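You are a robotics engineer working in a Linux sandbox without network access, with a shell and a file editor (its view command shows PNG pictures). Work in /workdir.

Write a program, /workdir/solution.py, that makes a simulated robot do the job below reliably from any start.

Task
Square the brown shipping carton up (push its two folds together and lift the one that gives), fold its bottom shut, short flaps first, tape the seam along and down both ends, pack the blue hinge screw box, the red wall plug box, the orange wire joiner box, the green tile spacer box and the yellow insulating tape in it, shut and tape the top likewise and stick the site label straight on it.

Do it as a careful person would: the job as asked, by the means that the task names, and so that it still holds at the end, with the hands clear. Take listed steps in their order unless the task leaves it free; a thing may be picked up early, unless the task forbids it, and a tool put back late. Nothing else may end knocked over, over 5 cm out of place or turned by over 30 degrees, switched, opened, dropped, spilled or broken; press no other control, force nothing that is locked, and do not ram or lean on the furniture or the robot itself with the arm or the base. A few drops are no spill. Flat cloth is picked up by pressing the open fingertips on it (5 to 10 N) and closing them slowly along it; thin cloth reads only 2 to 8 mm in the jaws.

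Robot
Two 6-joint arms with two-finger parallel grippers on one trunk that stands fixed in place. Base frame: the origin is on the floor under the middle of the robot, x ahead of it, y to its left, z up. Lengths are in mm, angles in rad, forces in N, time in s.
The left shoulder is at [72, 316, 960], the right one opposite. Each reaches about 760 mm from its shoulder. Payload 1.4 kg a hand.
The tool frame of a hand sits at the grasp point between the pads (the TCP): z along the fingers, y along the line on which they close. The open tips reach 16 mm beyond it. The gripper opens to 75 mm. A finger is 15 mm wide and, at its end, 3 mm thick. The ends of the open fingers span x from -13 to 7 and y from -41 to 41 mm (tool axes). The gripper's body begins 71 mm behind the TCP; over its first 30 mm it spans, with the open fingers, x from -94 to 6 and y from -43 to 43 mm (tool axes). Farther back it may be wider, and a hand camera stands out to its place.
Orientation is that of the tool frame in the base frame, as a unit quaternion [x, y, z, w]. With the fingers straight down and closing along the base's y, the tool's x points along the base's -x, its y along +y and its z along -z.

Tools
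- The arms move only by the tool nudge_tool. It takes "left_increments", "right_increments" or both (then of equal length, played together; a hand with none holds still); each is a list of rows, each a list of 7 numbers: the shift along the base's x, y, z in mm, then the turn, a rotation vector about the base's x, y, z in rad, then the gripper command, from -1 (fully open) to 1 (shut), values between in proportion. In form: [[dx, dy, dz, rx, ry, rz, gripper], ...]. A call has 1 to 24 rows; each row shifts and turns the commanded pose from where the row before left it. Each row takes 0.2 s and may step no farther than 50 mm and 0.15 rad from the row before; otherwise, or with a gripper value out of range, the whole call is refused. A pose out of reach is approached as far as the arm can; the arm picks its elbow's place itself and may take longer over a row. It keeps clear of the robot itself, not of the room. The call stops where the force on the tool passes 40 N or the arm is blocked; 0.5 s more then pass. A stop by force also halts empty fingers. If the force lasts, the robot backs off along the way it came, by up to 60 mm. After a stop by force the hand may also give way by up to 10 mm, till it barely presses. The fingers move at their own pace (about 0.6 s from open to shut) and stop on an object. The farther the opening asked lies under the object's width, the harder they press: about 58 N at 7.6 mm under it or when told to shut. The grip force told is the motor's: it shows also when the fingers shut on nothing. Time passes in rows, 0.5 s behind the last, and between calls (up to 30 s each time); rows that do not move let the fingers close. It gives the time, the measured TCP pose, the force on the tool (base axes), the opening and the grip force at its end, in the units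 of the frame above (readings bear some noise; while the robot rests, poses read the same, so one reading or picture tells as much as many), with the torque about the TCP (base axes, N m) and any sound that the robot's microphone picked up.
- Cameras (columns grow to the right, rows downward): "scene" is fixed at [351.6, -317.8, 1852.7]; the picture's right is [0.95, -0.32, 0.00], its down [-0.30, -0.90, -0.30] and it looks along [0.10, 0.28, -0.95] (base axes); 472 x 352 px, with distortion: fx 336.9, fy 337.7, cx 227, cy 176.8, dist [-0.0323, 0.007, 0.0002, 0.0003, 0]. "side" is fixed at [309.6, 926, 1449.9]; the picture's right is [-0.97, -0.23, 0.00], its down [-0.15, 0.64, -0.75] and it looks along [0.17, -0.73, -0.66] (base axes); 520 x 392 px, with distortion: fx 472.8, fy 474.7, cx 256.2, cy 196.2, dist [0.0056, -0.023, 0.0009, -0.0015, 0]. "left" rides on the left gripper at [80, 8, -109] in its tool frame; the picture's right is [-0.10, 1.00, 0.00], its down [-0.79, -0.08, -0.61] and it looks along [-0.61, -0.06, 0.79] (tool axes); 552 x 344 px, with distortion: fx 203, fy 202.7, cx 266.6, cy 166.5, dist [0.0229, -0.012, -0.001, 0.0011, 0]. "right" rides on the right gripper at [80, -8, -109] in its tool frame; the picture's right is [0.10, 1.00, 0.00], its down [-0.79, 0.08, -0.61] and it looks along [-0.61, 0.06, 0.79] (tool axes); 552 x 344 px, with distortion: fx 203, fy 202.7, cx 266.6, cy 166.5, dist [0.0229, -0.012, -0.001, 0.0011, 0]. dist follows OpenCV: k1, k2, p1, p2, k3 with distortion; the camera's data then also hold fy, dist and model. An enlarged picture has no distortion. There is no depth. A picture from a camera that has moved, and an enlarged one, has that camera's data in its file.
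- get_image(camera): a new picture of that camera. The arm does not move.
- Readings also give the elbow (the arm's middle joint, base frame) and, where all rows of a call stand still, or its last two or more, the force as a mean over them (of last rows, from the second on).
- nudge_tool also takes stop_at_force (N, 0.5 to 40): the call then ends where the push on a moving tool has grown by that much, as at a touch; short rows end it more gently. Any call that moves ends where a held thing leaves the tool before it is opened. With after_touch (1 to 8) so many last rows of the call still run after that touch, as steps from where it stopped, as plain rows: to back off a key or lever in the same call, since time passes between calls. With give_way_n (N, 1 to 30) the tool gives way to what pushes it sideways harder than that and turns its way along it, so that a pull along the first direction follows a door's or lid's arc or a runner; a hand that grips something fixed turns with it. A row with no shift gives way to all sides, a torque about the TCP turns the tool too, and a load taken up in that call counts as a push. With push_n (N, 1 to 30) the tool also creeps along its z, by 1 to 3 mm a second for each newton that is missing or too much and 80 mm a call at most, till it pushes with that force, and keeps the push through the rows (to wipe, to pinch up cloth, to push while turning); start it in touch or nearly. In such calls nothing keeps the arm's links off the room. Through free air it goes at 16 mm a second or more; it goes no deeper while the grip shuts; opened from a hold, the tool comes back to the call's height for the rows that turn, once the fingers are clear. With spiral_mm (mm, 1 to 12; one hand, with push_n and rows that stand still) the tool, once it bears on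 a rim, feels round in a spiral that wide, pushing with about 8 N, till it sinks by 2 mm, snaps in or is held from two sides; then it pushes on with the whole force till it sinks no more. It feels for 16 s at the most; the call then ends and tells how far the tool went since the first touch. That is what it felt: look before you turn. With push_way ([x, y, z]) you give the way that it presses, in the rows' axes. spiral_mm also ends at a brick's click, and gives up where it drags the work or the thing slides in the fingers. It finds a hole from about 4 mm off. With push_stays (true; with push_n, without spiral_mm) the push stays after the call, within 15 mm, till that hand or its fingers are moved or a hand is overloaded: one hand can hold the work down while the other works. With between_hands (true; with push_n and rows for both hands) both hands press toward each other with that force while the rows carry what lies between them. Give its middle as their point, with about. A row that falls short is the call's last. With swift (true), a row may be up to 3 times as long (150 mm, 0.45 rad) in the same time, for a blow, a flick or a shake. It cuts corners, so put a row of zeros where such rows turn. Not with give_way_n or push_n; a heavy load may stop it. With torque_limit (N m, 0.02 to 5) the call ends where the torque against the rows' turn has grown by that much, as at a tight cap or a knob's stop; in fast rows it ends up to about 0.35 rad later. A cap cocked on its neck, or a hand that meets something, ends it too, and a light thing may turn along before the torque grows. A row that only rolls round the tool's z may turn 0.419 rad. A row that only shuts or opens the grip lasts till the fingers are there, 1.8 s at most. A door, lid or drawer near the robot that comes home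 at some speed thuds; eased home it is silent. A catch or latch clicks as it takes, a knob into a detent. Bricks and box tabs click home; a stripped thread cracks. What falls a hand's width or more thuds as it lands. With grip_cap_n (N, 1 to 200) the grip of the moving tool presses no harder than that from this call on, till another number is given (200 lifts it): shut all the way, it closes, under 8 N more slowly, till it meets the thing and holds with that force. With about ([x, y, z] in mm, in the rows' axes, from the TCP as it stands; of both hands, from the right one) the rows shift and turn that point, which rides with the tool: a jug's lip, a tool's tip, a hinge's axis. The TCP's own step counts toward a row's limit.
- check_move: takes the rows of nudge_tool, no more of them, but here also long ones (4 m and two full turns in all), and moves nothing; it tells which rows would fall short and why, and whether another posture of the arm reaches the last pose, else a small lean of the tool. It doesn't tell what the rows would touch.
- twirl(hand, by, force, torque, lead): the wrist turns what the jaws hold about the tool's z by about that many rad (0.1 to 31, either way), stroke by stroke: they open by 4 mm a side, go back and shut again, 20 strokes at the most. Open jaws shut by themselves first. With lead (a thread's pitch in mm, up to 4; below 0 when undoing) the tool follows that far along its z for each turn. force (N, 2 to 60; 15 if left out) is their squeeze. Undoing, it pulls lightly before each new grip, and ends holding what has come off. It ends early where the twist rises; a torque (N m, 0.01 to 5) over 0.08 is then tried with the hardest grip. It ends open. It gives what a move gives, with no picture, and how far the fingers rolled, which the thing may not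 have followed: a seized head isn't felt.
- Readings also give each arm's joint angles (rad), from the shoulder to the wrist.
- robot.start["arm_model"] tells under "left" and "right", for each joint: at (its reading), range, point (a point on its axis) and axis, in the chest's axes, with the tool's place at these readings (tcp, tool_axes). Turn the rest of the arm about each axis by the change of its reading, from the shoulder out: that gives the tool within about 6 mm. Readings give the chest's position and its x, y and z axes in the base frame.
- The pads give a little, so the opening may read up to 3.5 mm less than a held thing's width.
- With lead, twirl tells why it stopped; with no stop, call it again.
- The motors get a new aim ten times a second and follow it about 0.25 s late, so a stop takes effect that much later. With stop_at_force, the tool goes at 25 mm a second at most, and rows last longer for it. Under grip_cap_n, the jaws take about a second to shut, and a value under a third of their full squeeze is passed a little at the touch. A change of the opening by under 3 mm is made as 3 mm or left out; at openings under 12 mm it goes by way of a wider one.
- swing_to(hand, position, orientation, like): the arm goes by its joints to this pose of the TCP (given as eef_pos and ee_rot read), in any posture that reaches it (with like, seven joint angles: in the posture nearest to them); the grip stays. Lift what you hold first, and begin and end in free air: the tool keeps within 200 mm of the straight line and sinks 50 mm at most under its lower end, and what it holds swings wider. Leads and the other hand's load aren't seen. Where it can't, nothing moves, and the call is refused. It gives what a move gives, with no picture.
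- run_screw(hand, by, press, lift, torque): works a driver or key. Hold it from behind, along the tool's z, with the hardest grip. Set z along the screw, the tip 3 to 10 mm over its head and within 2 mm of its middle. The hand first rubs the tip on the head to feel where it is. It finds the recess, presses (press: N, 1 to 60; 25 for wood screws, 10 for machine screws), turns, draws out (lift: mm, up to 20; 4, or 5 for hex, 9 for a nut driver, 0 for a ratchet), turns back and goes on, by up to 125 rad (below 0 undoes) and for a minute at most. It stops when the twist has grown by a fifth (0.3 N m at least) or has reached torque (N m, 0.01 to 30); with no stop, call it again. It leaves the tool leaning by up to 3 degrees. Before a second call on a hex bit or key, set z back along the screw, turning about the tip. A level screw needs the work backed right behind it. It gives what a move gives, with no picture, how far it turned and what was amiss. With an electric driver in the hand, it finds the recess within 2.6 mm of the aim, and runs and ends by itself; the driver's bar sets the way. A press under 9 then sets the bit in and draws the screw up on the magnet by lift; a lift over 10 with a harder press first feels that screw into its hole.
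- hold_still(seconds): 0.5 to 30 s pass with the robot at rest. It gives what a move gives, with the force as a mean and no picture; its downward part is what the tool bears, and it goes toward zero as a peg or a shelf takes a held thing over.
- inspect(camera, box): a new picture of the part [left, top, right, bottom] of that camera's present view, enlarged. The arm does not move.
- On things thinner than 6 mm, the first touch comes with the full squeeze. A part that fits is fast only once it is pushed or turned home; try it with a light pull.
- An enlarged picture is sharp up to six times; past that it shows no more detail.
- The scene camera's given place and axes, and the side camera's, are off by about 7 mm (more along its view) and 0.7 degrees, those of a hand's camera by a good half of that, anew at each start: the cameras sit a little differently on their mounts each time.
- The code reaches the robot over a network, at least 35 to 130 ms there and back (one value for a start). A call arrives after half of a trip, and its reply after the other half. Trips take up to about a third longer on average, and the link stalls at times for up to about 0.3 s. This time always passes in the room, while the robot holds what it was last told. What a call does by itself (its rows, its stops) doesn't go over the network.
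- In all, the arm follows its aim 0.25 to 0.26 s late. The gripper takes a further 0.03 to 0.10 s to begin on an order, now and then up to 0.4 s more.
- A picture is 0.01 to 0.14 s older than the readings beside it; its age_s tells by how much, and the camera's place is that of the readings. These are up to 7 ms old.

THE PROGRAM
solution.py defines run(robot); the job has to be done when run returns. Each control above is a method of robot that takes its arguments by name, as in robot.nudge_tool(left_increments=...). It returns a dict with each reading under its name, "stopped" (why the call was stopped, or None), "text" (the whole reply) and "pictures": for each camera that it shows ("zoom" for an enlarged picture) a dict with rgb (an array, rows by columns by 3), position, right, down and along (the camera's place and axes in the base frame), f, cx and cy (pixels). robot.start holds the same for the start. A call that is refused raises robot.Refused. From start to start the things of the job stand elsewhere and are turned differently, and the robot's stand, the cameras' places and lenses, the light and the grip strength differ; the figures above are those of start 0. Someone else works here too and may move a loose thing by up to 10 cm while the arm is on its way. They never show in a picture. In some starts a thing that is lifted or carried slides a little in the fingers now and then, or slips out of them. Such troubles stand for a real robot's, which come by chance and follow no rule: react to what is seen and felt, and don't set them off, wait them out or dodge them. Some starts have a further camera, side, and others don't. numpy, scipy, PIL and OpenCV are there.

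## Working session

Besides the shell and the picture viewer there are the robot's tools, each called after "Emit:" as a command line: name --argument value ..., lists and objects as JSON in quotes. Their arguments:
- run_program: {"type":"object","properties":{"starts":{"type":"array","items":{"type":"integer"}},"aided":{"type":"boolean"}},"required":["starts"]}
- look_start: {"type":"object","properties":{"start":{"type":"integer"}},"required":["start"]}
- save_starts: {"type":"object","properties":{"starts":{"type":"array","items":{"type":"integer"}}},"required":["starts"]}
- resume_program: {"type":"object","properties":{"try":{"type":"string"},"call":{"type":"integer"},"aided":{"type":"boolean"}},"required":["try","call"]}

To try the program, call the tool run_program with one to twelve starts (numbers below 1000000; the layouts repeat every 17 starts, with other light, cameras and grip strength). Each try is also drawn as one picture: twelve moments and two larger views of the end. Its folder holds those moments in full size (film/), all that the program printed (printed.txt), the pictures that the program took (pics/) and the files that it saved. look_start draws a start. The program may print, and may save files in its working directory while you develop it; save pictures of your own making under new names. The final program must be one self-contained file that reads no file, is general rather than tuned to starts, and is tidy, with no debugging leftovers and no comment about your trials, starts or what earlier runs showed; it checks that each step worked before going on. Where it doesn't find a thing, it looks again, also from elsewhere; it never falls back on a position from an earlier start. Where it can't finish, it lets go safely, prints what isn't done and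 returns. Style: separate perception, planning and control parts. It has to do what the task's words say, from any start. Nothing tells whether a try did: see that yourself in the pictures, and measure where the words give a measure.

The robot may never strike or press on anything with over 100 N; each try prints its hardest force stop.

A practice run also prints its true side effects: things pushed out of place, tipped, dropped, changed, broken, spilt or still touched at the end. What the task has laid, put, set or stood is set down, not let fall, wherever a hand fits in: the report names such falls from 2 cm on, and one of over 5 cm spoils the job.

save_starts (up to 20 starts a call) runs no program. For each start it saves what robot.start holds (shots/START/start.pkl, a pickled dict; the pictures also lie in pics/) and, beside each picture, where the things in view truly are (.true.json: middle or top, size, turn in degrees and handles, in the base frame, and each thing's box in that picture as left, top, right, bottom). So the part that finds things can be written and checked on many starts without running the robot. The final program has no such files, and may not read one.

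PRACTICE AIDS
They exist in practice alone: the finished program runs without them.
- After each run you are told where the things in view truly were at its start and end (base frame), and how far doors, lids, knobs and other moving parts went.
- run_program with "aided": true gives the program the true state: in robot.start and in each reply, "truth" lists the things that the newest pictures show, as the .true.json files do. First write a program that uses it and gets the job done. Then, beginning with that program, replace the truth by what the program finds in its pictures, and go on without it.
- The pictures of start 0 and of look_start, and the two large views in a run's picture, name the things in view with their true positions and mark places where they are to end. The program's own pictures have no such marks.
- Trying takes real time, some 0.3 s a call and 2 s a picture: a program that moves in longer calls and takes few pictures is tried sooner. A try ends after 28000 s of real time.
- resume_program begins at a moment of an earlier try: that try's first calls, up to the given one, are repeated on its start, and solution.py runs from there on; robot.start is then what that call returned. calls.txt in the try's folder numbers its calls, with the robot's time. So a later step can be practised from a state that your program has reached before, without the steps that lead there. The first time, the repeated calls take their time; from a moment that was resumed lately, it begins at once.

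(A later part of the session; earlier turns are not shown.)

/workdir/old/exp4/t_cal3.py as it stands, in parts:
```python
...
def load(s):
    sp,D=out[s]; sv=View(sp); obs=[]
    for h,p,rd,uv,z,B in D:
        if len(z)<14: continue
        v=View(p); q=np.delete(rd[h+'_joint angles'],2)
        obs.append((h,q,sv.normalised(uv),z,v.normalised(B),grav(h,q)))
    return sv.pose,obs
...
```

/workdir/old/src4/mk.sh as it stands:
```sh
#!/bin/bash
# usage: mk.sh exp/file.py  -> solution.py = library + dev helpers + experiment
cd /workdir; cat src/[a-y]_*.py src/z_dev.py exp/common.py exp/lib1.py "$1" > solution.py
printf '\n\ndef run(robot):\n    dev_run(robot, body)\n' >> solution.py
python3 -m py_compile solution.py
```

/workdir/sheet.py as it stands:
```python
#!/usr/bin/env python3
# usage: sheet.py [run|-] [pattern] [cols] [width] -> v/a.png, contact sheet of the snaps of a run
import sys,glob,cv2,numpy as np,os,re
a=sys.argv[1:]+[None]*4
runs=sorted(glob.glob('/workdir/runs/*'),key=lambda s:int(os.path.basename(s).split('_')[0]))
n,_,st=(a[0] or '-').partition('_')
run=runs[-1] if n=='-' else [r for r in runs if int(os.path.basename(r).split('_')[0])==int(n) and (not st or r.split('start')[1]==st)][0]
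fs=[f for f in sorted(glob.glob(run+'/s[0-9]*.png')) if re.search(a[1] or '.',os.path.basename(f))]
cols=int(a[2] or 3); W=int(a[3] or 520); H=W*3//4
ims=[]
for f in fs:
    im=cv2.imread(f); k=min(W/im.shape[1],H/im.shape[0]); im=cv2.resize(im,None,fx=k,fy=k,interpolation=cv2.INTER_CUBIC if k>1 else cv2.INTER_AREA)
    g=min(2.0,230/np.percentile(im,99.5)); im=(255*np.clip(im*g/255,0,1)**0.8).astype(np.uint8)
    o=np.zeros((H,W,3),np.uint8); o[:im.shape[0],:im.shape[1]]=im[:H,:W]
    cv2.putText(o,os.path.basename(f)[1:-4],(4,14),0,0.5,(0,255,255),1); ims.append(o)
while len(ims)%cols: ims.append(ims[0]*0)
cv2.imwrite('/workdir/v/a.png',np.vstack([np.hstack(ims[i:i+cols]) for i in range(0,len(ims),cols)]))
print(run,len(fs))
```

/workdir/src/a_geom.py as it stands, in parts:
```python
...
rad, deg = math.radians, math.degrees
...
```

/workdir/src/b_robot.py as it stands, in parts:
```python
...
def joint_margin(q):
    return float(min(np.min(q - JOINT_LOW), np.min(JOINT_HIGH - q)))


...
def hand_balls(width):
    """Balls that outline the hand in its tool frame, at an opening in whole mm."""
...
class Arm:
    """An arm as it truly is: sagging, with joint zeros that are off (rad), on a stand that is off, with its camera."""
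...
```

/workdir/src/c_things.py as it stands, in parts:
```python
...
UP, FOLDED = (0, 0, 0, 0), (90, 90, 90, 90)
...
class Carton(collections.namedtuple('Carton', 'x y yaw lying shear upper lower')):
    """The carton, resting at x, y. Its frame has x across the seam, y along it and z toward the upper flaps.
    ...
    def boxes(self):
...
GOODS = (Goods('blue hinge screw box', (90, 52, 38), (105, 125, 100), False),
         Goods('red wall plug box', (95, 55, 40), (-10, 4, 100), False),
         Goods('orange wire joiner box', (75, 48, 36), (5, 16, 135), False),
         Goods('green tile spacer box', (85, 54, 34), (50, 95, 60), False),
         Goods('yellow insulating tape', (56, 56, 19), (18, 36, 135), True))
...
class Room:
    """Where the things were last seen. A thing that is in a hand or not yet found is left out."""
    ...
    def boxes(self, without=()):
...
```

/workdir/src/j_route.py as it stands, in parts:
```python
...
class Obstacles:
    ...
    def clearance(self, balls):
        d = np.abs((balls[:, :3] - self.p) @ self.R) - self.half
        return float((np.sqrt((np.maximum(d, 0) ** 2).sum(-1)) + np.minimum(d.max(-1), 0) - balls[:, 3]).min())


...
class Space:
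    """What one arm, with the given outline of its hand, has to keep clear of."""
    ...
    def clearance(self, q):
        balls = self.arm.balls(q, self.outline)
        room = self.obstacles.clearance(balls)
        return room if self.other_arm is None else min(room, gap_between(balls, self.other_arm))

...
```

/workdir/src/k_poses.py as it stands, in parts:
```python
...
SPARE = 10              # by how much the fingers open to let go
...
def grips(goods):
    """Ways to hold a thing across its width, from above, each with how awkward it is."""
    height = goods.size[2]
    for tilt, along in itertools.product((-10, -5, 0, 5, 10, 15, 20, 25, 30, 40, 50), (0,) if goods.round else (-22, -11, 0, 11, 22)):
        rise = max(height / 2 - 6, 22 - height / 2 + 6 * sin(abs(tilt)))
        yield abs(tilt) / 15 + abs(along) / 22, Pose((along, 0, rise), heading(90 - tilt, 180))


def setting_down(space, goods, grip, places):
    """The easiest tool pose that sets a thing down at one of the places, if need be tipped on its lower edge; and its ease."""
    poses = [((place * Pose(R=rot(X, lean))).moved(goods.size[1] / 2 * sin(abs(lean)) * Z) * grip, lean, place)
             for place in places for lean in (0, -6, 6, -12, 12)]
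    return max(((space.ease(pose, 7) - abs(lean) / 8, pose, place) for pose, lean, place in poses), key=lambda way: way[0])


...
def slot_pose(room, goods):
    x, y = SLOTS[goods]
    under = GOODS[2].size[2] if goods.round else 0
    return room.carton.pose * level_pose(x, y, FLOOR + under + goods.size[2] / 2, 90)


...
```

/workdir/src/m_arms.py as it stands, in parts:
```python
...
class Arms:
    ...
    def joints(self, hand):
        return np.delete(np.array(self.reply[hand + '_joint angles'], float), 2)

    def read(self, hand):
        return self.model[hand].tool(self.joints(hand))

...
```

```bash
cd /workdir; cat src/z_dev*; cat dry.py; cat exp/offline.py; cat cfg.sh mk.sh; ls runs | tail -30
```

```text
# ---- development layer (never part of the final program) ----
import glob, io, os, pickle, sys, time, traceback
np.set_printoptions(precision=0, suppress=True, linewidth=220)
_LOG = open('log.txt', 'w')
SLOW = None; TRIES = 3
LAST_STEP, SNAP, SNAP_CAMS, ASSIST, FORCE = 99, None, ('side',), set(), set()
def log(*a):
    print(*a, file=_LOG); _LOG.flush()
def fmt(v, k=0): return '(' + ' '.join('%.*f' % (k, x) for x in v) + ')'
def cfmt(c): return 'none' if c is None else '%s%s y%.1f s%.0f %s' % ('L' if c.lying else 'S', fmt(c[:2]), c.yaw, c.shear, fmt(c.upper))
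def where():
    fr = sys._getframe(2)
    while fr.f_back and (fr.f_code.co_name in ('go', 'shift', 'settle', 'travel', 'roll', 'stand_back', 'dab', 'move', 'play', 'grip', 'picture', 'chart', 'look', 'see', 'call', '<listcomp>', '<dictcomp>') or fr.f_code.co_name.startswith('_')):
        last = fr.f_code.co_name; fr = fr.f_back
    return '%s:%d' % (fr.f_code.co_name, fr.f_lineno - fr.f_code.co_firstlineno)
def true_carton(T, top):
    f = T.get('carton')
    if not f: return None
    walls = sorted((t for k, t in T.items() if k.endswith(' wall')), key=lambda t: -t['n'])
    now = 2 if not walls else walls[0]['now'] if 'back' not in walls[0]['name'] else 180 - walls[0]['now']
    shear, yaw, lying = (90 - now if top else now - 90), wrap(f['yaw'] + 90, 180), f['tilt'] < 45 or f['tilt'] > 135
    if lying: d = vec(0, -2 * INNER_W * sin(shear) if top else 0, 0)
    else: d = vec(INNER_W * cos(shear) + CARD / 2, INNER_W * sin(shear), 0) * (-1 if top else 1)
    p = f['centre'] + rot(Z, yaw) @ d
    names = ('back', 'front', 'left', 'right') if top else ('front', 'back', 'left', 'right')
    upper = tuple(T.get('carton %s %s flap' % (n, 'top' if top else 'bottom'), {}).get('now', 0) for n in names)
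    return Carton(p[0], p[1], yaw, lying, FLAT if shear < -85 else shear, upper, FOLDED if top else UP)

class Spy:
    def __init__(self, robot):
        self._r = robot; self.start = robot.start; self.Refused = robot.Refused
        self.n = self.moved_at = 0; self.truth = {}; self.w = None; self.shown = ''; self.hist = []; self.busy = False
        self._take(robot.start)
    def _take(self, r):
        for t in r.get('truth', []): self.truth[t['name'].replace('brown shipping ', '')] = dict(t, n=self.n)
    def top(self):
        T = self.truth
        return bool(self.w and self.w.room.carton and self.w.room.carton.lower == FOLDED)
    def carton(self, top=None): return true_carton(self.truth, self.top() if top is None else top)
    def __getattr__(self, name):
        f = getattr(self._r, name)
        def call(**kw):
            r = f(**kw); self.n += 1; self._take(r); at = where()
            self.hist.append((self.n, name, at, kw, {k: v for k, v in r.items() if k != 'pictures'}))
            if name in ('nudge_tool', 'hold_still'):
                self.moved_at = self.n; A = self.w.arms; s = ''
                extra = [l for l in r['text'].split('\n') if not l.startswith(('left_', 'right_', 'chest', 'time_s')) and 'joints allow' not in l and 'stops so far' not in l]
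                for h in HANDS:
                    if h + '_increments' in kw:
                        P = A.model[h].tool(np.delete(np.array(r[h + '_joint angles'], float), 2))
                        s += ' %s%s e%s F%s w%.1f' % (h[0].upper(), fmt(P * TIP), fmt(P * TIP - A.goal[h] * TIP), fmt(r[h + '_wrist_force']), r[h + '_grip_width'])
                c = self.carton(); t = self.truth.get('carton')
                c = c and cfmt(c) + (' tilt%d' % t['tilt'] if t['tilt'] not in (0, 90, 180) else '')
                log('#%d %s%s%s' % (self.n, at, s, ' | ' + c if c and c != self.shown else ''), *extra); self.shown = c
            return r
        return call
    def snap(self, name, cam='side', at=None, size=520):
        if cam not in self.start['pictures'] and cam not in self.cams: cam = 'scene'
        if cam in HANDS: p = self.get_image(camera=cam)['pictures'][cam]; v = View(p, self.w.eyes.place(cam))
        else:
            at = vec(*self.w.room.carton[:2], 850) if at is None else at
            p = self.inspect(camera=cam, box=View(self.cams[cam]).window(corners((size * .6,) * 3) + at))['pictures']['zoom']
            v = View(p, self.w.eyes.scene if cam == 'scene' else None)
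        cv2.imwrite('s%04d_%s_%s.png' % (self.n, name.replace(':', '-'), cam), p['rgb'][..., ::-1])
        return v

def _dump(obj, name):
    class P(pickle.Pickler):
        def persistent_id(self, o):
            if o is SPY: return 'robot'
            if isinstance(o, type) and globals().get(o.__name__) is o: return o.__name__
    import copyreg
    def enc(o):
        if o is SPY: return ('@robot',)
        if isinstance(o, tuple) and hasattr(o, '_fields'): return ('@nt', type(o).__name__, [enc(x) for x in o])
        if isinstance(o, tuple): return ('@t', [enc(x) for x in o])
        if isinstance(o, list): return [enc(x) for x in o]
        if isinstance(o, dict): return ('@d', [(enc(k), enc(v)) for k, v in o.items()])
        if globals().get(type(o).__name__) is type(o):
            if id(o) in memo: return ('@ref', id(o))
            memo[id(o)] = o
            return ('@o', type(o).__name__, id(o), {k: enc(v) for k, v in o.__dict__.items()})
        return o
    memo = {}
    pickle.dump(enc(obj), open(name, 'wb'))
def _load(name, robot=None):
    memo = {}
    def dec(o):
        if isinstance(o, list): return [dec(x) for x in o]
        if not isinstance(o, tuple): return o
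        if o[0] == '@robot': return robot
        if o[0] == '@nt': return globals()[o[1]](*dec(o[2]))
        if o[0] == '@t': return tuple(dec(o[1]))
        if o[0] == '@d': return {dec(k): dec(v) for k, v in o[1]}
        if o[0] == '@ref': return memo[o[1]]
        x = memo[o[2]] = object.__new__(globals()[o[1]]); x.__dict__.update({k: dec(v) for k, v in o[3].items()}); return x
    return dec(pickle.load(open(name, 'rb')))
def _key(r): return '%.1f_%d' % (r['time_s'], round(1000 * sum(abs(x) for h in HANDS for x in r[h + '_joint angles'])))

_picture = Eyes.picture
def _pic(self, camera, points=None):
    v = _picture(self, camera, points)
    _dump(dict(view=v, truth=SPY.truth, balls=self.hidden(), tools={h: self.body.read(h) for h in HANDS}, room=SPY.w.room, guesses=SPY.w.guesses,
               widths={h: self.body.width(h) for h in HANDS}), 'p%04d_%s_%s.pkl' % (SPY.n, where().split(':')[0], camera))
    return v
Eyes.picture = _pic
_carton = Eyes.carton
def _see_carton(self, guesses, *a, **k):
    try: c = _carton(self, guesses, *a, **k)
    except Trouble:
        if 'carton' not in ASSIST: raise
        c = None
    t = SPY.carton(c.lower == FOLDED if c else guesses[0].lower == FOLDED)
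    log('   SEEN', cfmt(c), ' TRUE', cfmt(t))
    if t and c and (norm(np.subtract(c[:2], t[:2])) > 7 or abs(c.yaw - t.yaw) > 2.5 or abs(c.shear - t.shear) > 4 or np.abs(np.subtract(c.upper, t.upper)).max() > 9 or c.lying != t.lying):
        log('   !! carton seen wrongly'); c = None if 'carton' in ASSIST else c
    return c or t
Eyes.carton = _see_carton
_move = Arms.move
def _moved(self, goals, **k):
    at = where(); legs = [goals]
    if SLOW and re.search(SLOW, at) and sys._getframe(2).f_code.co_name != 'travel':
        G = {h: g if isinstance(g, list) else [g] for h, g in goals.items()}
        legs = [{h: g[min(i, len(g) - 1)] for h, g in G.items()} for i in range(max(map(len, G.values())))]
    for leg in legs:
        try: _move(self, leg, **k)
        finally:
            if SNAP and re.search(SNAP, at):
                for cam in SNAP_CAMS: SPY.snap(at, cam)
Arms.move = _moved
_require = require
def require(c, why):
    if not c: log('   !! TROUBLE at', where(), why)
    _require(c, why)
def report_things(w):
    T = SPY.truth; s = []
    for g, p in w.room.goods.items():
        t = T.get(g.name)
        if t: s.append('%s %s %.0f' % (g.name[:3], fmt(p.p - t['centre']), wrap(p.yaw - t['yaw'], 180)))
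    t = T.get('red tape gun')
    if t and w.room.gun: s.append('gun %s %.1f' % (fmt((w.room.gun * vec(90, 17, 0)) - t['centre']), wrap(w.room.gun.yaw - t['yaw'])))
    t = T.get('site label')
    if t and w.room.feeder: s.append('label %s %.1f' % (fmt(w.room.feeder.p - t['centre']), wrap(w.room.feeder.yaw - t['yaw'] - 90)))
    log('   THINGS', ', '.join(s), '| carton', cfmt(w.room.carton), 'TRUE', cfmt(SPY.carton()), '| board', w.room.board and fmt(w.room.board.p))
def after_step(w, i):
    if i == 0: report_things(w)
def before_all(w): pass
def _traced(i, step):
    def act(w):
        _dump((i, SPY.moved_at, w, SPY.truth, SPY.cams), 'ck_%s.pkl' % _key(w.arms.reply))
        log('== %d %s (resume at %d, t=%.0f)' % (i, step.name, SPY.moved_at, w.arms.reply['time_s']))
        try: step.act(w)
        except Trouble as e: log('   !! step failed:', e); SPY.snap('fail', 'side'); raise
        after_step(w, i)
    return step._replace(act=act)
def run(robot):
    global SPY
    SPY = Spy(robot); first = 0; t0 = time.process_time()
    found = sorted(glob.glob('/workdir/runs/*/ck_%s.pkl' % _key(robot.start)), key=os.path.getmtime) if robot.start['time_s'] > 0.5 else []
    if found:
        first, SPY.n, w, T, SPY.cams = _load(found[0], SPY); SPY.truth = dict(T, **SPY.truth); SPY.moved_at = SPY.n; log('resumed from', found[0])
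    else:
        w = Work(SPY); SPY.cams = {k: v for k, v in robot.start['pictures'].items() if k not in HANDS}
    SPY.w = w; i = first; w.__dict__.setdefault('packed', set()); w.__dict__.setdefault('attempt', 0)
    try:
        before_all(w)
        for i, step in enumerate(STEPS):
            if first <= i <= LAST_STEP:
                if i in FORCE or (found and i == first): FORCE.discard(i); once = [False]; step = step._replace(done=lambda w, d=step.done, once=once: once.pop() if once else d(w))
                carry_out(w, _traced(i, step), TRIES)
        w.stand_back(); _dump((min(LAST_STEP, i) + 1, SPY.moved_at, w, SPY.truth, SPY.cams), 'ck_%s.pkl' % _key(w.arms.reply))
        log('== end (resume at %d)' % SPY.moved_at); print('reached the end, cpu %.0f' % (time.process_time() - t0))
    except Trouble as e:
        log('GAVE UP', e); print('gave up at', i, STEPS[i].name, e)
    except Exception:
        log(traceback.format_exc()); print(traceback.format_exc().splitlines()[-1])
    pickle.dump(SPY.hist, open('hist.pkl', 'wb'))
#!/usr/bin/env python3
"""dry.py [layouts] [-v] [-s first last] [-e seed]: kinematic dry run of the whole job with perfect sight"""
import sys,glob,pickle,time,traceback
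for f in sorted(glob.glob('/workdir/src/[a-y]_*.py')): exec(compile(open(f).read(),f,'exec'))
np.set_printoptions(precision=0,suppress=True,linewidth=200)
LAY=pickle.load(open('/workdir/old/lay.pkl','rb')); V='-v' in sys.argv
def opt(k,n): 
    if k not in sys.argv: return None
    i=sys.argv.index(k); v=sys.argv[i+1:i+1+n]; del sys.argv[i:i+1+n]; return v
RANGE=opt('-s',2); SEED=opt('-e',1); EXTRA=opt('-x',1)
def get(L,word):
    for k,v in L.items():
        if word in k and v is not None and len(v): return np.array(v if np.ndim(v)==1 else v[0],float)
def furnish(room,n):
    L=LAY[n]; c=get(L,'carton'); room.carton=Carton(c[0],c[1],c[2]+90,True,FLAT,UP,UP)
    for g in GOODS: v=get(L,g.name); room.goods[g]=level_pose(v[0],v[1],TABLE_Z+g.size[2]/2,v[2])
    v=get(L,'gun'); v=vec(c[0]+24,c[1]-391,2) if v is None else v; room.gun=level_pose(v[0],v[1],GUN_Z,v[2])*Pose((-90,-17,0))
    v=get(L,'label'); room.feeder=level_pose(v[0],v[1],LABEL_Z,v[2]+90)
    v=get(L,'board'); room.board=level_pose(v[0],v[1],TABLE_Z,v[2])
class Fake:
    def __init__(s):
        s.P={h:ideal_arm(h,PARKED)[2] for h in HANDS}; s.W={h:75 for h in HANDS}; s.t=0; s.n=0; s.start=s.reply(); s.notes=[]
        s.start['pictures']=pickle.load(open('/workdir/shots/8/start.pkl','rb'))['pictures']
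    def reply(s):
        r=dict(stopped=None,text='',time_s=s.t)
        for h in HANDS:
            q=ideal_joints(h,s.P[h]); r[h+'_eef_pos']=s.P[h].p; r[h+'_ee_rot']=Rotation.from_matrix(s.P[h].R).as_quat(); r[h+'_joint angles']=np.insert(q,2,0); r[h+'_grip_width']=s.W[h]
        return r
    def hold_still(s,seconds): s.t+=seconds; return s.reply()
    def nudge_tool(s,**k):
        s.n+=1
        for h in HANDS:
            for row in k.get(h+'_increments',[]):
                assert norm(row[:3])<=50 and norm(row[3:6])<=0.15,row
                s.P[h]=Pose(s.P[h].p+row[:3],exp_rot(row[3:6])@s.P[h].R); s.W[h]=(1-row[6])*37.5; n=len(k[h+'_increments'])
        s.t+=0.5+0.2*n; return s.reply()
def require(c,why):
    if not c and ('no free' in why or 'no way' in why): raise Trouble(why)
FOUND={}
def find_gun(ch): return Sighting(W.room.gun,0)
def find_goods(ch,g): return Sighting(W.room.goods[g],0)
def shows_tape(v,K,cells): return (tuple(cells[0].round(-1)[1:]>(-15,0)),W.room.carton.lower) in TAPED or step.name.startswith('taping') and ACTED[0]
TAPED=set(); ACTED=[False]
Eyes.held_gun=lambda s:Pose((30,0,22),rot(Y,-18))
Eyes.picture=lambda *a,**k:None
Eyes.chart=lambda *a,**k:None
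Eyes.carton=lambda s,g:g[0]
_move=Arms.move
def move(s,goals,**k):
    fr=sys._getframe(1)
    while fr.f_code.co_name in('go','shift','settle','travel','roll','stand_back','dab'): tr=fr.f_code.co_name; fr=fr.f_back
    where='%s:%d'%(fr.f_code.co_name,fr.f_lineno); before=dict(s.goal); _move(s,goals,**k); out=[]
    G={h:g if isinstance(g,list) else [g] for h,g in goals.items()}; worst=collections.defaultdict(lambda:999)
    inside=[g for g in W.room.goods if in_carton(W.room.carton,W.room.goods[g])]
    others=Obstacles(W.room.boxes(without=('carton',*inside)+(('gun',) if 'gun' in where else ())+((CUR,) if CUR else ()))+TRUNK); tab=Obstacles([TABLE]); car=Obstacles(W.room.carton.boxes())
    for i in range(max(map(len,G.values()))):
        B={}
        for h in HANDS:
            P=G[h][min(i,len(G[h])-1)] if h in G else s.goal[h]; q=s.model[h].joints(P); B[h]=s.model[h].balls(q,s.outline(h))
            if h in G:
                m=joint_margin(q); qa=ideal_joints(h,s.aim_for(h,P))
                if 100*m<worst[h[0]+'m']: worst[h[0]+'m']=100*m; jj=np.argmin(np.minimum(q-JOINT_LOW,JOINT_HIGH-q))+1; FOUND[h[0]+'m']=jj
                for key,O in(('o',others),('t',tab),('c',car)): worst[h[0]+key]=min(worst[h[0]+key],O.clearance(B[h]))
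        worst['gap']=min(worst['gap'],gap_between(B['left'],B['right']))
    lim=dict(m=4,o=5,t=-3,c=-6,p=8)
    bad=['%s %.0f'%(k+(str(FOUND[k]) if k[-1]=='m' else ''),v) for k,v in worst.items() if V or v<lim[k[-1]]]
    if bad: NOTES.append(where+' '+' '.join(bad))
Arms.move=move
_joints=Arms.joints
Arms.joints=lambda s,h: s.model[h].joints(s.goal[h]) if hasattr(s,'goal') else _joints(s,h)
if EXTRA: exec(open(EXTRA[0]).read())
ALL=collections.defaultdict(list)
for n in [int(a) for a in sys.argv[1:] if a.isdigit()] or range(17):
    f=Fake(); W=Work(f); furnish(W.room,n); W.carton_seen_at=0; NOTES=[]; t0=time.time()
    if SEED:
        rng=np.random.default_rng(int(SEED[0])+n)
        for h in HANDS:
            e=rng.normal(size=15)*ARM_DOUBT; W.arms.model[h]=Arm(h,e[:6],e[6:9],e[9:12])
    for i,step in enumerate(STEPS):
        if i==0 or RANGE and not int(RANGE[0])<=i<=int(RANGE[1]): continue
        CUR=next((g for g in GOODS if g.name in step.name),None)
        try:
            ACTED[0]=False
            for k in range(3):
                if step.done(W) or k and not CUR: break
                step.act(W); ACTED[0]=True
                if k: NOTES.append('second go')
        except Exception as e:
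            NOTES.append('FAIL %s: %s'%(step.name,traceback.format_exc()[-400:] if not isinstance(e,Trouble) else e)); 
            if not CUR: break
            W.arms.load['left']=None; W.room.goods[CUR]=slot_pose(W.room,CUR)
        if i==1: NOTES.append('flat at %s from %s'%(np.round(W.room.carton[:3]),LAY[n]['carton'] if 'carton' in LAY[n] else get(LAY[n],'carton')))
        ALL[n]+=['%d %s'%(i,x) for x in NOTES]; NOTES=[]
    ALL[n]+=NOTES
    print('== layout',n,'calls',f.n,'robot %.0f s'%f.t,'cpu %.0f'%(time.time()-t0)); print('\n'.join(ALL[n]))
import glob,pickle,json,sys,os
for f in sorted(glob.glob('/workdir/src/[a-y]_*.py')): exec(compile(open(f).read(),f,'exec'))
np.set_printoptions(precision=1,suppress=True,linewidth=200)
def start(s): return pickle.load(open(f'/workdir/shots/{s}/start.pkl','rb'))
def truth(s):
    T={}
    for f in glob.glob(f'/workdir/shots/{s}/pics/*.true.json'):
        for t in json.load(open(f))['things']: T[t['name'].replace('brown shipping ','')]=t
    return T
def rundir(n): return glob.glob('/workdir/runs/%03d_*'%n)[0]
def bright(im): return (255*np.clip(im*min(2.5,230/np.percentile(im,99.5))/255,0,1)**0.8).astype(np.uint8)
def grid(ims,cols):
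    ims=list(ims)
    while len(ims)%cols: ims.append(ims[0]*0)
    return np.vstack([np.hstack(ims[i:i+cols]) for i in range(0,len(ims),cols)])
def show(im,name='a'): cv2.imwrite(f'/workdir/v/{name}.png',im[...,::-1] if im.ndim==3 else im)
def snaps(n,pat=''):
    return [pickle.load(open(f,'rb')) for f in sorted(glob.glob(rundir(n)+'/s[0-9]*%s*.pkl'%pat))]
def rpose(rd,h): return Pose(rd[h+'_eef_pos'],Rotation.from_quat(rd[h+'_ee_rot']).as_matrix())
def draw_balls(im,v,B,k=1,col=(0,255,0)):
    uv=v.project(B[:,:3]); d=(v.pose.inv()*B[:,:3])[:,2]
    for (a,b),dd,r in zip(uv,d,B[:,3]):
        if dd>10: cv2.circle(im,(int((a+.5)*k),int((b+.5)*k)),max(1,int(k*r*v.K[0,0]/dd)),col,1)

def snaps2(n,s,pat=''):
    return [pickle.load(open(f,'rb')) for f in sorted(glob.glob('/workdir/runs/%03d_start%d/s[0-9]*%s*.pkl'%(n,s,pat)))]
def draw_boxes(v,boxes,hidden=None,k=2,col=(0,255,0),im=None):
    if im is None: im=cv2.resize(bright(v.rgb),None,fx=k,fy=k,interpolation=cv2.INTER_CUBIC)
    P=box_edges(boxes,14); ok=in_sight(v.pose.p,P[:,2],boxes,hidden)
    for u in (v.project(P[ok,2])+.5)*k-.5: cv2.circle(im,(int(u[0]*8),int(u[1]*8)),8,col,-1,cv2.LINE_AA,3)
    return im
_src=open('/workdir/src/z_dev.py').read()
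exec(_src[_src.index('def _load'):_src.index('def _key')]); exec(_src[_src.index('def fmt'):_src.index('def where')]); exec(_src[_src.index('def true_carton'):_src.index('class Spy')])
def pics(run,pat=''): return [dict(_load(f),file=f) for f in sorted(glob.glob('/workdir/runs/%s*/p[0-9]*.pkl'%run)) if re.search(pat,os.path.basename(f))]
#!/bin/bash
# cfg.sh 'python lines' : build the dev program with these settings
cd /workdir; echo -e "$1" > exp/cfg.py; ./mk.sh dev exp/cfg.py
#!/bin/bash
# mk.sh            -> final solution.py ;  mk.sh dev [extra.py] -> with the development layer
cd /workdir; cat src/[a-y]_*.py > solution.py
if [ "$1" = dev ]; then cat src/z_dev.py $2 >> solution.py; fi
python3 -m py_compile solution.py
042_start8
043_start8
044_start8
045_start8
046_start8
047_start8
048_start8
049_start8
050_start8
051_start8
052_start8
053_start8
054_start8
055_start8
056_start8
057_start13
057_start2
057_start3
057_start8
060_start0
060_start3
060_start6
060_start8
061_start3
062_start0
062_start12
062_start2
062_start3
063_start0
064_start0
```

```bash
cd /workdir; ./cfg.sh "LAST_STEP=17; ASSIST={'carton'}; TRIES=1; SNAP='swing_over|stand_up|carry_by'; SNAP_CAMS=('side',)"; tail -5 runs/064_start0/log.txt
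```

```text
#195 put_gun_back:11 R(397 -318 839) e(-0 -2 -2) F(0 0 -0) w32.2
   THINGS blu (1 -1 0) -1, red (1 -2 0) 1, ora (2 -1 0) -1, gre (2 -1 0) 0, yel (2 -2 0) 3, gun (32 9 0) -0.2, label (2 -1 0) -0.7 | carton S(447 -16) y-1.0 s-2 (90 90 90 90) TRUE S(447 -16) y-1.0 s-2 (90 90 90 90) | board (820 5 740)
#198 run:15 L(290 508 1065) e(3 -2 1) F(1 1 2) w60.0
#199 run:15 R(290 -517 1064) e(3 -2 -3) F(2 -1 2) w32.2
== end (resume at 199)
```

Emit:
resume_program --try "064_start0" --call 199 --aided true

```text
start 0: the program ran to its end; ended at 521 s after 34 calls; force stops 0; side effects: none; picture: runs/065_start0/film.png
truly, at the start (base frame, mm): brown shipping carton middle [520.0, 100.0, 742.0], turned -90.0 degrees; blue hinge screw box middle [398.0, 312.0, 759.0], turned 68.0 degrees; brown shipping carton inside top [475.0, 100.0, 828.0], turned -90.0 degrees; red wall plug box middle [418.0, 500.0, 760.0], turned -6.0 degrees; orange wire joiner box middle [703.0, 355.0, 758.0], turned -160.0 degrees; green tile spacer box middle [525.0, 311.0, 757.0], turned -90.0 degrees; yellow insulating tape middle [632.0, 482.0, 749.0], turned -110.0 degrees; site label middle [440.0, -415.0, 815.0], turned -90.0 degrees; brown shipping carton back bottom flap middle [426.0, -70.0, 752.0], turned to 0.0 degrees (shut 90.0, open 0.0); brown shipping carton right bottom flap middle [430.0, -105.0, 745.0], turned to -0.0 degrees (shut 90.0, open 0.0); brown shipping carton front bottom flap middle [426.0, 100.0, 742.0], turned to 0.0 degrees (shut 90.0, open 0.0); brown shipping carton left bottom flap middle [430.0, 135.0, 749.0], turned to 0.0 degrees (shut 90.0, open 0.0); brown shipping carton back wall middle [520.0, -70.0, 752.0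], turned to 178.0 degrees (shut 90.0, open 0.0); brown shipping carton left wall middle [520.0, 135.0, 749.0], turned to 2.0 degrees (shut 90.0, open 0.0); brown shipping carton back top flap middle [614.0, -70.0, 752.0], turned to 0.0 degrees (shut 90.0, open 0.0); brown shipping carton front top flap middle [614.0, 100.0, 742.0], turned to 0.0 degrees (shut 90.0, open 0.0)
truly, at the end (base frame, mm): brown shipping carton middle [531.0, -9.0, 792.0], turned -90.0 degrees; blue hinge screw box middle [398.0, 312.0, 759.0], turned 68.0 degrees; brown shipping carton inside top [444.0, -9.0, 748.0], turned -90.0 degrees; red wall plug box middle [418.0, 500.0, 760.0], turned -6.0 degrees; orange wire joiner box middle [703.0, 355.0, 758.0], turned -160.0 degrees; green tile spacer box middle [525.0, 311.0, 757.0], turned -90.0 degrees; yellow insulating tape middle [632.0, 482.0, 749.0], turned -110.0 degrees; site label middle [440.0, -415.0, 815.0], turned -90.0 degrees; label feeder middle [466.0, -415.0, 777.0], turned -90.0 degrees
truly, parts that move: brown shipping carton back bottom flap turns from 90 (shut) to 0 (open) degrees: 0 at the start, 0 to 90.3 on the way, 90.2 at the end; brown shipping carton right bottom flap turns from 90 (shut) to 0 (open) degrees: -0 at the start, -0 to 90 on the way, 89.9 at the end; brown shipping carton front bottom flap turns from 90 (shut) to 0 (open) degrees: 0 at the start, 0 to 90.3 on the way, 90.2 at the end; brown shipping carton left bottom flap turns from 90 (shut) to 0 (open) degrees: 0 at the start, 0 to 90 on the way, 89.9 at the end; brown shipping carton back wall turns from 90 (shut) to 0 (open) degrees: 178 at the start, 91.8 to 178 on the way, 92 at the end; brown shipping carton left wall turns from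 90 (shut) to 0 (open) degrees: 2 at the start, 2 to 88.2 on the way, 88 at the end; brown shipping carton back top flap turns from 90 (shut) to 0 (open) degrees: 0 at the start, 0 to 1.6 on the way, 1 at the end; brown shipping carton front top flap turns from 90 (shut) to 0 (open) degrees: 0 at the start, -9 to 2.3 on the way, 1.4 at the end
reached the end, cpu 3
```

```bash
cd /workdir; ./lg 65 0 999 . | cut -c1-220; ./sheet.py 65 's0' 5 380
```

```text
##### 065_start0
== 15 laying it down (resume at 199, t=463)
   SEEN S(447 -16) y-1.0 s-2 (81 78 77 76)  TRUE S(447 -16) y-1.0 s-2 (90 90 90 90)
   !! carton seen wrongly
#201 take_by_end_walls:1 L(288 508 1064) e(1 -2 1) F(0 0 0) w0.0 R(288 -516 1065) e(1 -1 -1) F(-1 0 -1) w0.0 | S(447 -16) y-1.0 s-2 (90 90 90 90)
#202 take_by_end_walls:3 L(395 137 868) e(5 0 3) F(0 1 1) w0.0
#203 take_by_end_walls:3 R(389 -171 866) e(4 -3 1) F(0 0 1) w0.0
#204 take_by_end_walls:4 L(390 108 869) e(0 0 4) F(0 6 2) w0.0 R(386 -141 867) e(0 -2 2) F(0 -5 0) w0.0 | S(447 -18) y0.0 s-2 (90 90 90 90)
#205 swing_over:12 L(399 108 906) e(-1 0 1) F(-2 5 1) w0.0 R(397 -140 902) e(2 -2 -2) F(0 -6 -1) w0.0 | S(461 -18) y0.0 s-2 (90 90 90 90) tilt105
#207 swing_over:12 L(427 108 943) e(-3 0 -2) F(-1 6 -2) w0.0 R(427 -141 941) e(2 -3 -3) F(-1 -5 -1) w0.0 | L(428 -16) y0.0 s-2 (90 90 90 90) tilt177
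#209 swing_over:12 L(445 108 948) e(-3 0 3) F(-2 5 0) w0.0 R(451 -141 944) e(3 -3 -1) F(1 -6 -1) w0.0 | L(448 -16) y2.0 s-2 (90 90 90 90) tilt179
#211 swing_over:12 L(471 107 895) e(-2 -1 8) F(0 7 3) w0.0 R(474 -141 896) e(1 -3 9) F(0 -6 2) w0.0 | L(473 -15) y1.0 s-2 (90 90 90 90)
#213 swing_over:13 L(473 141 888) e(0 -2 2) F(0 0 -1) w0.0 R(475 -172 886) e(2 1 -1) F(-1 0 0) w0.0 | L(472 -15) y1.0 s-2 (90 90 90 90)
#215 carton:4 L(290 508 1063) e(3 -2 0) F(2 0 1) w0.0 | L(472 -21) y1.0 s2 (1 -1 0 0)
#216 carton:4 R(291 -514 1064) e(4 1 -3) F(1 0 0) w0.0
   SEEN L(474 -21) y0.6 s2 (0 0 0 0)  TRUE L(472 -21) y1.0 s2 (1 -1 0 0)
== 16 standing it upright (resume at 216, t=492)
#218 stand_up:4 L(288 509 1066) e(1 -1 2) F(1 0 0) w44.3
#219 stand_up:5 L(321 -33 932) e(0 1 4) F(-1 0 1) w44.3
#221 stand_up:7 L(361 -34 917) e(-2 0 2) F(-1 1 2) w44.3
#223 stand_up:8 L(363 -34 917) e(0 -1 2) F(0 1 0) w17.6
#224 stand_up:10 L(373 -37 956) e(3 -3 15) F(1 0 0) w3.0 | L(478 -22) y1.0 s2 (1 -9 0 0) tilt169
#226 stand_up:12 L(490 -30 950) e(-37 -1 47) F(-1 0 0) w3.0 | S(427 -12) y0.0 s2 (1 -2 0 0) tilt104
#227 stand_up:12 L(530 -31 911) e(4 -2 7) F(-3 1 -1) w3.0 | S(444 -13) y0.0 s2 (1 2 0 0)
#229 stand_up:14 L(530 -29 909) e(3 -1 5) F(-1 0 0) w30.1 | S(444 -12) y0.0 s2 (1 1 0 0)
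#230 stand_up:15 L(524 18 943) e(1 -1 3) F(5 -1 1) w30.1
#232 carton:4 L(290 509 1067) e(3 -1 4) F(-2 -1 -2) w30.1
   SEEN S(446 -11) y-0.3 s2 (0 1 0 -1)  TRUE S(444 -12) y0.0 s2 (1 1 0 0)
== end (resume at 232)
/workdir/runs/065_start0 10
```

View /workdir/v/a.png

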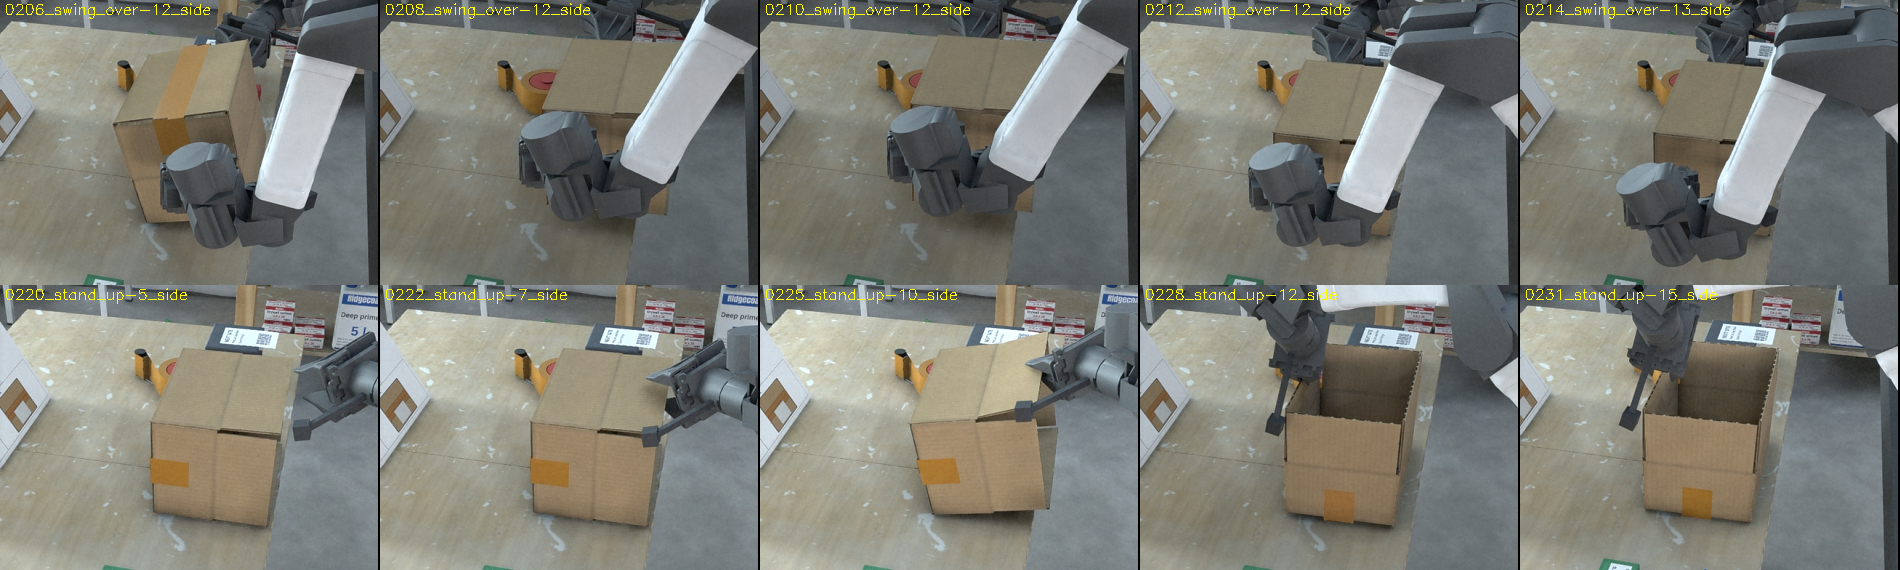

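```bash
cd /workdir; cat > exp/x.py <<'E'
exec(open('/workdir/exp/offline.py').read())
import time
arm=Arm('left')
for sy in (-15,15):
  room=Room(); room.carton=Carton(440,sy,0,False,0,UP,FOLDED)
  print('site y',sy)
  for g in GOODS:
    sp=Space(arm,hand_balls(g.size[1]+SPARE),room.boxes())
    place=slot_pose(room,g); res=[]
    t0=time.time()
    for strain,grip in grips(g):
        e,pose,_=setting_down(sp,g,grip,[place])
        q=arm.joints(pose)
        res.append((round(e,1),round(deg(math.acos(-grip.R[2,2]))*np.sign(-grip.R[0,2])),grip.p[0],round(sp.clearance(q),1),round(joint_margin(q),2),round(deg(math.asin(pose.R[0,2])))))
    print(g.name,'%.2fs'%(time.time()-t0),[tuple(float(v) for v in r) for r in sorted(res,reverse=True)[:7]])
    room.goods[g]=place
E
python3 exp/x.py; python3 - <<'E'
import pickle,numpy as np
L=pickle.load(open('/workdir/old/lay.pkl','rb'))
for n in range(17):
    print(n,' '.join('%s(%d,%d,%d)'%((k[:3],)+tuple(np.array(v if np.ndim(v)==1 else v[0])[:3])) for k,v in L[n].items() if v is not None and len(v)))
E
```

```text
site y -15
blue hinge screw box 0.14s [(4.7, 15.0, 22.0, 6.2, 0.35, -12.0), (4.3, 20.0, 22.0, 5.8, 0.5, -11.0), (4.3, 20.0, 11.0, 5.8, 0.47, -11.0), (3.9, 25.0, 22.0, 5.4, 0.64, -11.0), (3.9, 25.0, 11.0, 5.4, 0.62, -11.0), (3.3, 30.0, 11.0, 4.8, 0.76, -10.0), (3.3, 30.0, 0.0, 4.8, 0.74, -10.0)]
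red wall plug box 0.10s [(-0.0, 40.0, 11.0, 1.5, 1.04, 9.0), (-0.0, 40.0, 0.0, 1.5, 1.05, 9.0), (-0.0, 40.0, -11.0, 1.5, 1.05, 9.0), (-0.0, 40.0, -22.0, 1.5, 1.0, 9.0), (-0.2, 15.0, 22.0, 1.3, 0.67, 12.0), (-0.4, 30.0, 22.0, 1.1, 1.02, 10.0), (-0.4, 30.0, 11.0, 1.1, 0.97, 10.0)]
orange wire joiner box 0.16s [(0.9, -5.0, -22.0, 2.4, 0.43, 12.0), (-2.6, -10.0, 0.0, -1.1, 0.41, 12.0), (-3.4, -5.0, -11.0, -1.9, 0.51, 12.0), (-3.5, 0.0, -22.0, -2.0, 0.6, 12.0), (-5.4, -10.0, -11.0, -3.9, 0.32, 12.0), (-5.9, 5.0, 11.0, -5.1, 0.64, 6.0), (-6.0, 10.0, 0.0, -5.3, 0.72, 6.0)]
green tile spacer box 0.21s [(-3.0, 0.0, -22.0, -3.0, 0.52, 0.0), (-3.0, -5.0, -11.0, -3.0, 0.44, 0.0), (-3.0, -10.0, 0.0, -3.0, 0.36, 0.0), (-3.5, -5.0, -22.0, -3.5, 0.4, 0.0), (-4.8, 5.0, 11.0, -4.8, 0.71, 0.0), (-4.9, 0.0, 22.0, -4.9, 0.64, 0.0), (-5.1, 5.0, 22.0, -5.1, 0.73, 0.0)]
yellow insulating tape 0.03s [(6.2, 0.0, 0.0, 7.8, 0.42, 6.0), (6.2, -5.0, 0.0, 7.7, 0.26, 6.0), (1.5, 5.0, 0.0, 1.5, 0.37, 0.0), (-2.2, -10.0, 0.0, -0.7, 0.28, 12.0), (-6.7, 30.0, 0.0, -6.7, 0.93, 0.0), (-7.7, 50.0, 0.0, -7.7, 0.74, 0.0), (-8.0, 40.0, 0.0, -8.0, 0.89, 0.0)]
site y 15
blue hinge screw box 0.15s [(4.7, 15.0, 22.0, 6.2, 0.45, -12.0), (4.3, 20.0, 22.0, 5.8, 0.57, -11.0), (4.3, 20.0, 11.0, 5.8, 0.55, -11.0), (3.9, 25.0, 22.0, 5.4, 0.69, -11.0), (3.9, 25.0, 11.0, 5.4, 0.67, -11.0), (3.3, 30.0, 11.0, 4.8, 0.79, -10.0), (3.3, 30.0, 0.0, 4.8, 0.78, -10.0)]
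red wall plug box 0.11s [(-0.0, 40.0, 11.0, 1.5, 1.01, 9.0), (-0.0, 40.0, 0.0, 1.5, 1.02, 9.0), (-0.0, 40.0, -11.0, 1.5, 1.03, 9.0), (-0.0, 40.0, -22.0, 1.5, 1.04, 9.0), (-0.2, 15.0, 22.0, 1.3, 0.85, 12.0), (-0.4, 30.0, 22.0, 1.1, 1.14, 10.0), (-0.4, 30.0, 11.0, 1.1, 1.09, 10.0)]
orange wire joiner box 0.18s [(2.7, -5.0, -22.0, 4.2, 0.58, 12.0), (-2.6, -10.0, 0.0, -1.1, 0.54, 12.0), (-3.4, -5.0, -11.0, -1.9, 0.62, 12.0), (-3.5, 0.0, -22.0, -2.0, 0.7, 12.0), (-3.5, -10.0, -11.0, -2.0, 0.5, 12.0), (-6.0, 10.0, 0.0, -5.3, 0.78, 6.0), (-6.1, 10.0, 11.0, -5.4, 0.8, 6.0)]
green tile spacer box 0.23s [(-1.2, -5.0, -22.0, 0.3, 0.15, -12.0), (-2.6, -10.0, 0.0, -1.1, 0.12, -12.0), (-3.0, 0.0, -22.0, -3.0, 0.6, 0.0), (-3.0, -5.0, -11.0, -3.0, 0.53, 0.0), (-4.7, -10.0, -11.0, -4.0, 0.26, -6.0), (-4.8, 5.0, 11.0, -4.8, 0.76, 0.0), (-4.9, 0.0, 22.0, -4.9, 0.7, 0.0)]
yellow insulating tape 0.04s [(6.2, 0.0, 0.0, 7.8, 0.52, 6.0), (6.2, -5.0, 0.0, 7.7, 0.4, 6.0), (1.5, 5.0, 0.0, 1.5, 0.47, 0.0), (-1.3, -10.0, 0.0, 0.2, 0.43, 12.0), (-6.7, 30.0, 0.0, -6.7, 0.95, 0.0), (-7.7, 50.0, 0.0, -7.7, 0.71, 0.0), (-8.0, 40.0, 0.0, -8.0, 0.87, 0.0)]
0 car(520,100,-90) blu(398,312,68) red(418,500,-6) ora(703,355,-160) gre(525,311,-90) yel(632,482,-110) gun(544,-291,2) lab(440,-415,-90) boa(816,-7,0)
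1 car(470,50,-90) blu(350,421,-91) red(390,245,-2) ora(492,441,-33) gre(606,247,48) yel(635,362,-11) lab(390,-465,-90) boa(765,-57,0)
2 car(465,7,-100) blu(430,344,139) red(298,207,111) ora(410,226,11) gre(541,203,-175) yel(597,290,1) gun(428,-359,-7) lab(363,-529,-84) boa(610,-156,-1)
3 car(405,-25,-73) blu(632,261,175) red(317,290,79) ora(415,285,-32) gre(428,180,72) yel(676,352,29) gun(530,-385,10) lab(512,-556,-129) boa(665,-65,12)
4 car(499,107,-83) blu(369,295,110) red(479,466,114) ora(537,361,-15) gre(357,452,-69) yel(637,421,-110) gun(564,-235,-2) lab(427,-442,-72) boa(690,97,6)
5 car(370,0,-90) blu(293,357,36) red(255,186,117) ora(459,380,-22) gre(366,179,-135) yel(540,229,-3) gun(394,-391,2) lab(290,-515,-90) boa(670,-101,0)
6 car(381,43,-83) blu(375,400,-103) red(339,281,-111) ora(573,176,96) gre(454,230,12) yel(524,382,116) lab(334,-505,-113) boa(695,0,-10)
7 car(463,18,-107) blu(353,405,166) red(424,232,-176) ora(457,330,107) gre(617,207,-137) yel(557,375,-154) gun(496,-359,-5) lab(349,-523,-104) boa(701,-68,3)
8 car(470,0,-90) blu(334,324,128) red(338,191,36) ora(647,234,154) gre(455,246,-9) yel(480,332,23) gun(494,-391,2) lab(390,-515,-90) boa(758,-106,0)
9 car(437,26,-83) blu(430,354,91) red(337,292,-115) ora(633,298,80) gre(538,265,119) yel(641,445,59) gun(535,-323,-9) lab(450,-507,-78) boa(718,-18,0)
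10 car(435,-18,-99) blu(531,406,177) red(316,202,-4) ora(426,370,85) gre(559,228,108) yel(271,311,-108) gun(390,-395,0) lab(373,-533,-115) boa(626,-133,2)
11 car(420,0,-90) blu(291,390,-43) red(340,195,-2) ora(301,267,-178) gre(478,179,-174) yel(590,227,121) gun(444,-391,2) lab(340,-515,-90) boa(722,-111,0)
12 car(377,121,-75) blu(359,471,131) red(513,355,-79) ora(508,530,128) gre(638,459,-112) yel(354,373,176) lab(490,-396,-81) boa(775,60,0)
13 car(370,0,-90) blu(246,322,-175) red(274,216,-159) ora(346,375,93) gre(393,260,-102) yel(517,308,-164) lab(290,-515,-90) boa(691,-98,0)
14 car(393,-15,-82) blu(431,293,123) red(434,170,-9) ora(330,293,76) gre(567,261,-98) yel(699,267,84) lab(353,-528,-120) boa(676,-50,6)
15 car(404,-20,-103) blu(299,359,53) red(407,364,-74) ora(536,200,97) gre(339,230,58) yel(555,367,-28) gun(523,-356,0) lab(403,-553,-109) boa(636,-37,8)
16 car(520,50,-90) blu(462,410,132) red(440,245,-2) ora(567,318,176) gre(672,232,41) yel(634,423,-103) gun(544,-341,2) lab(440,-465,-90) boa(820,-51,0)
```

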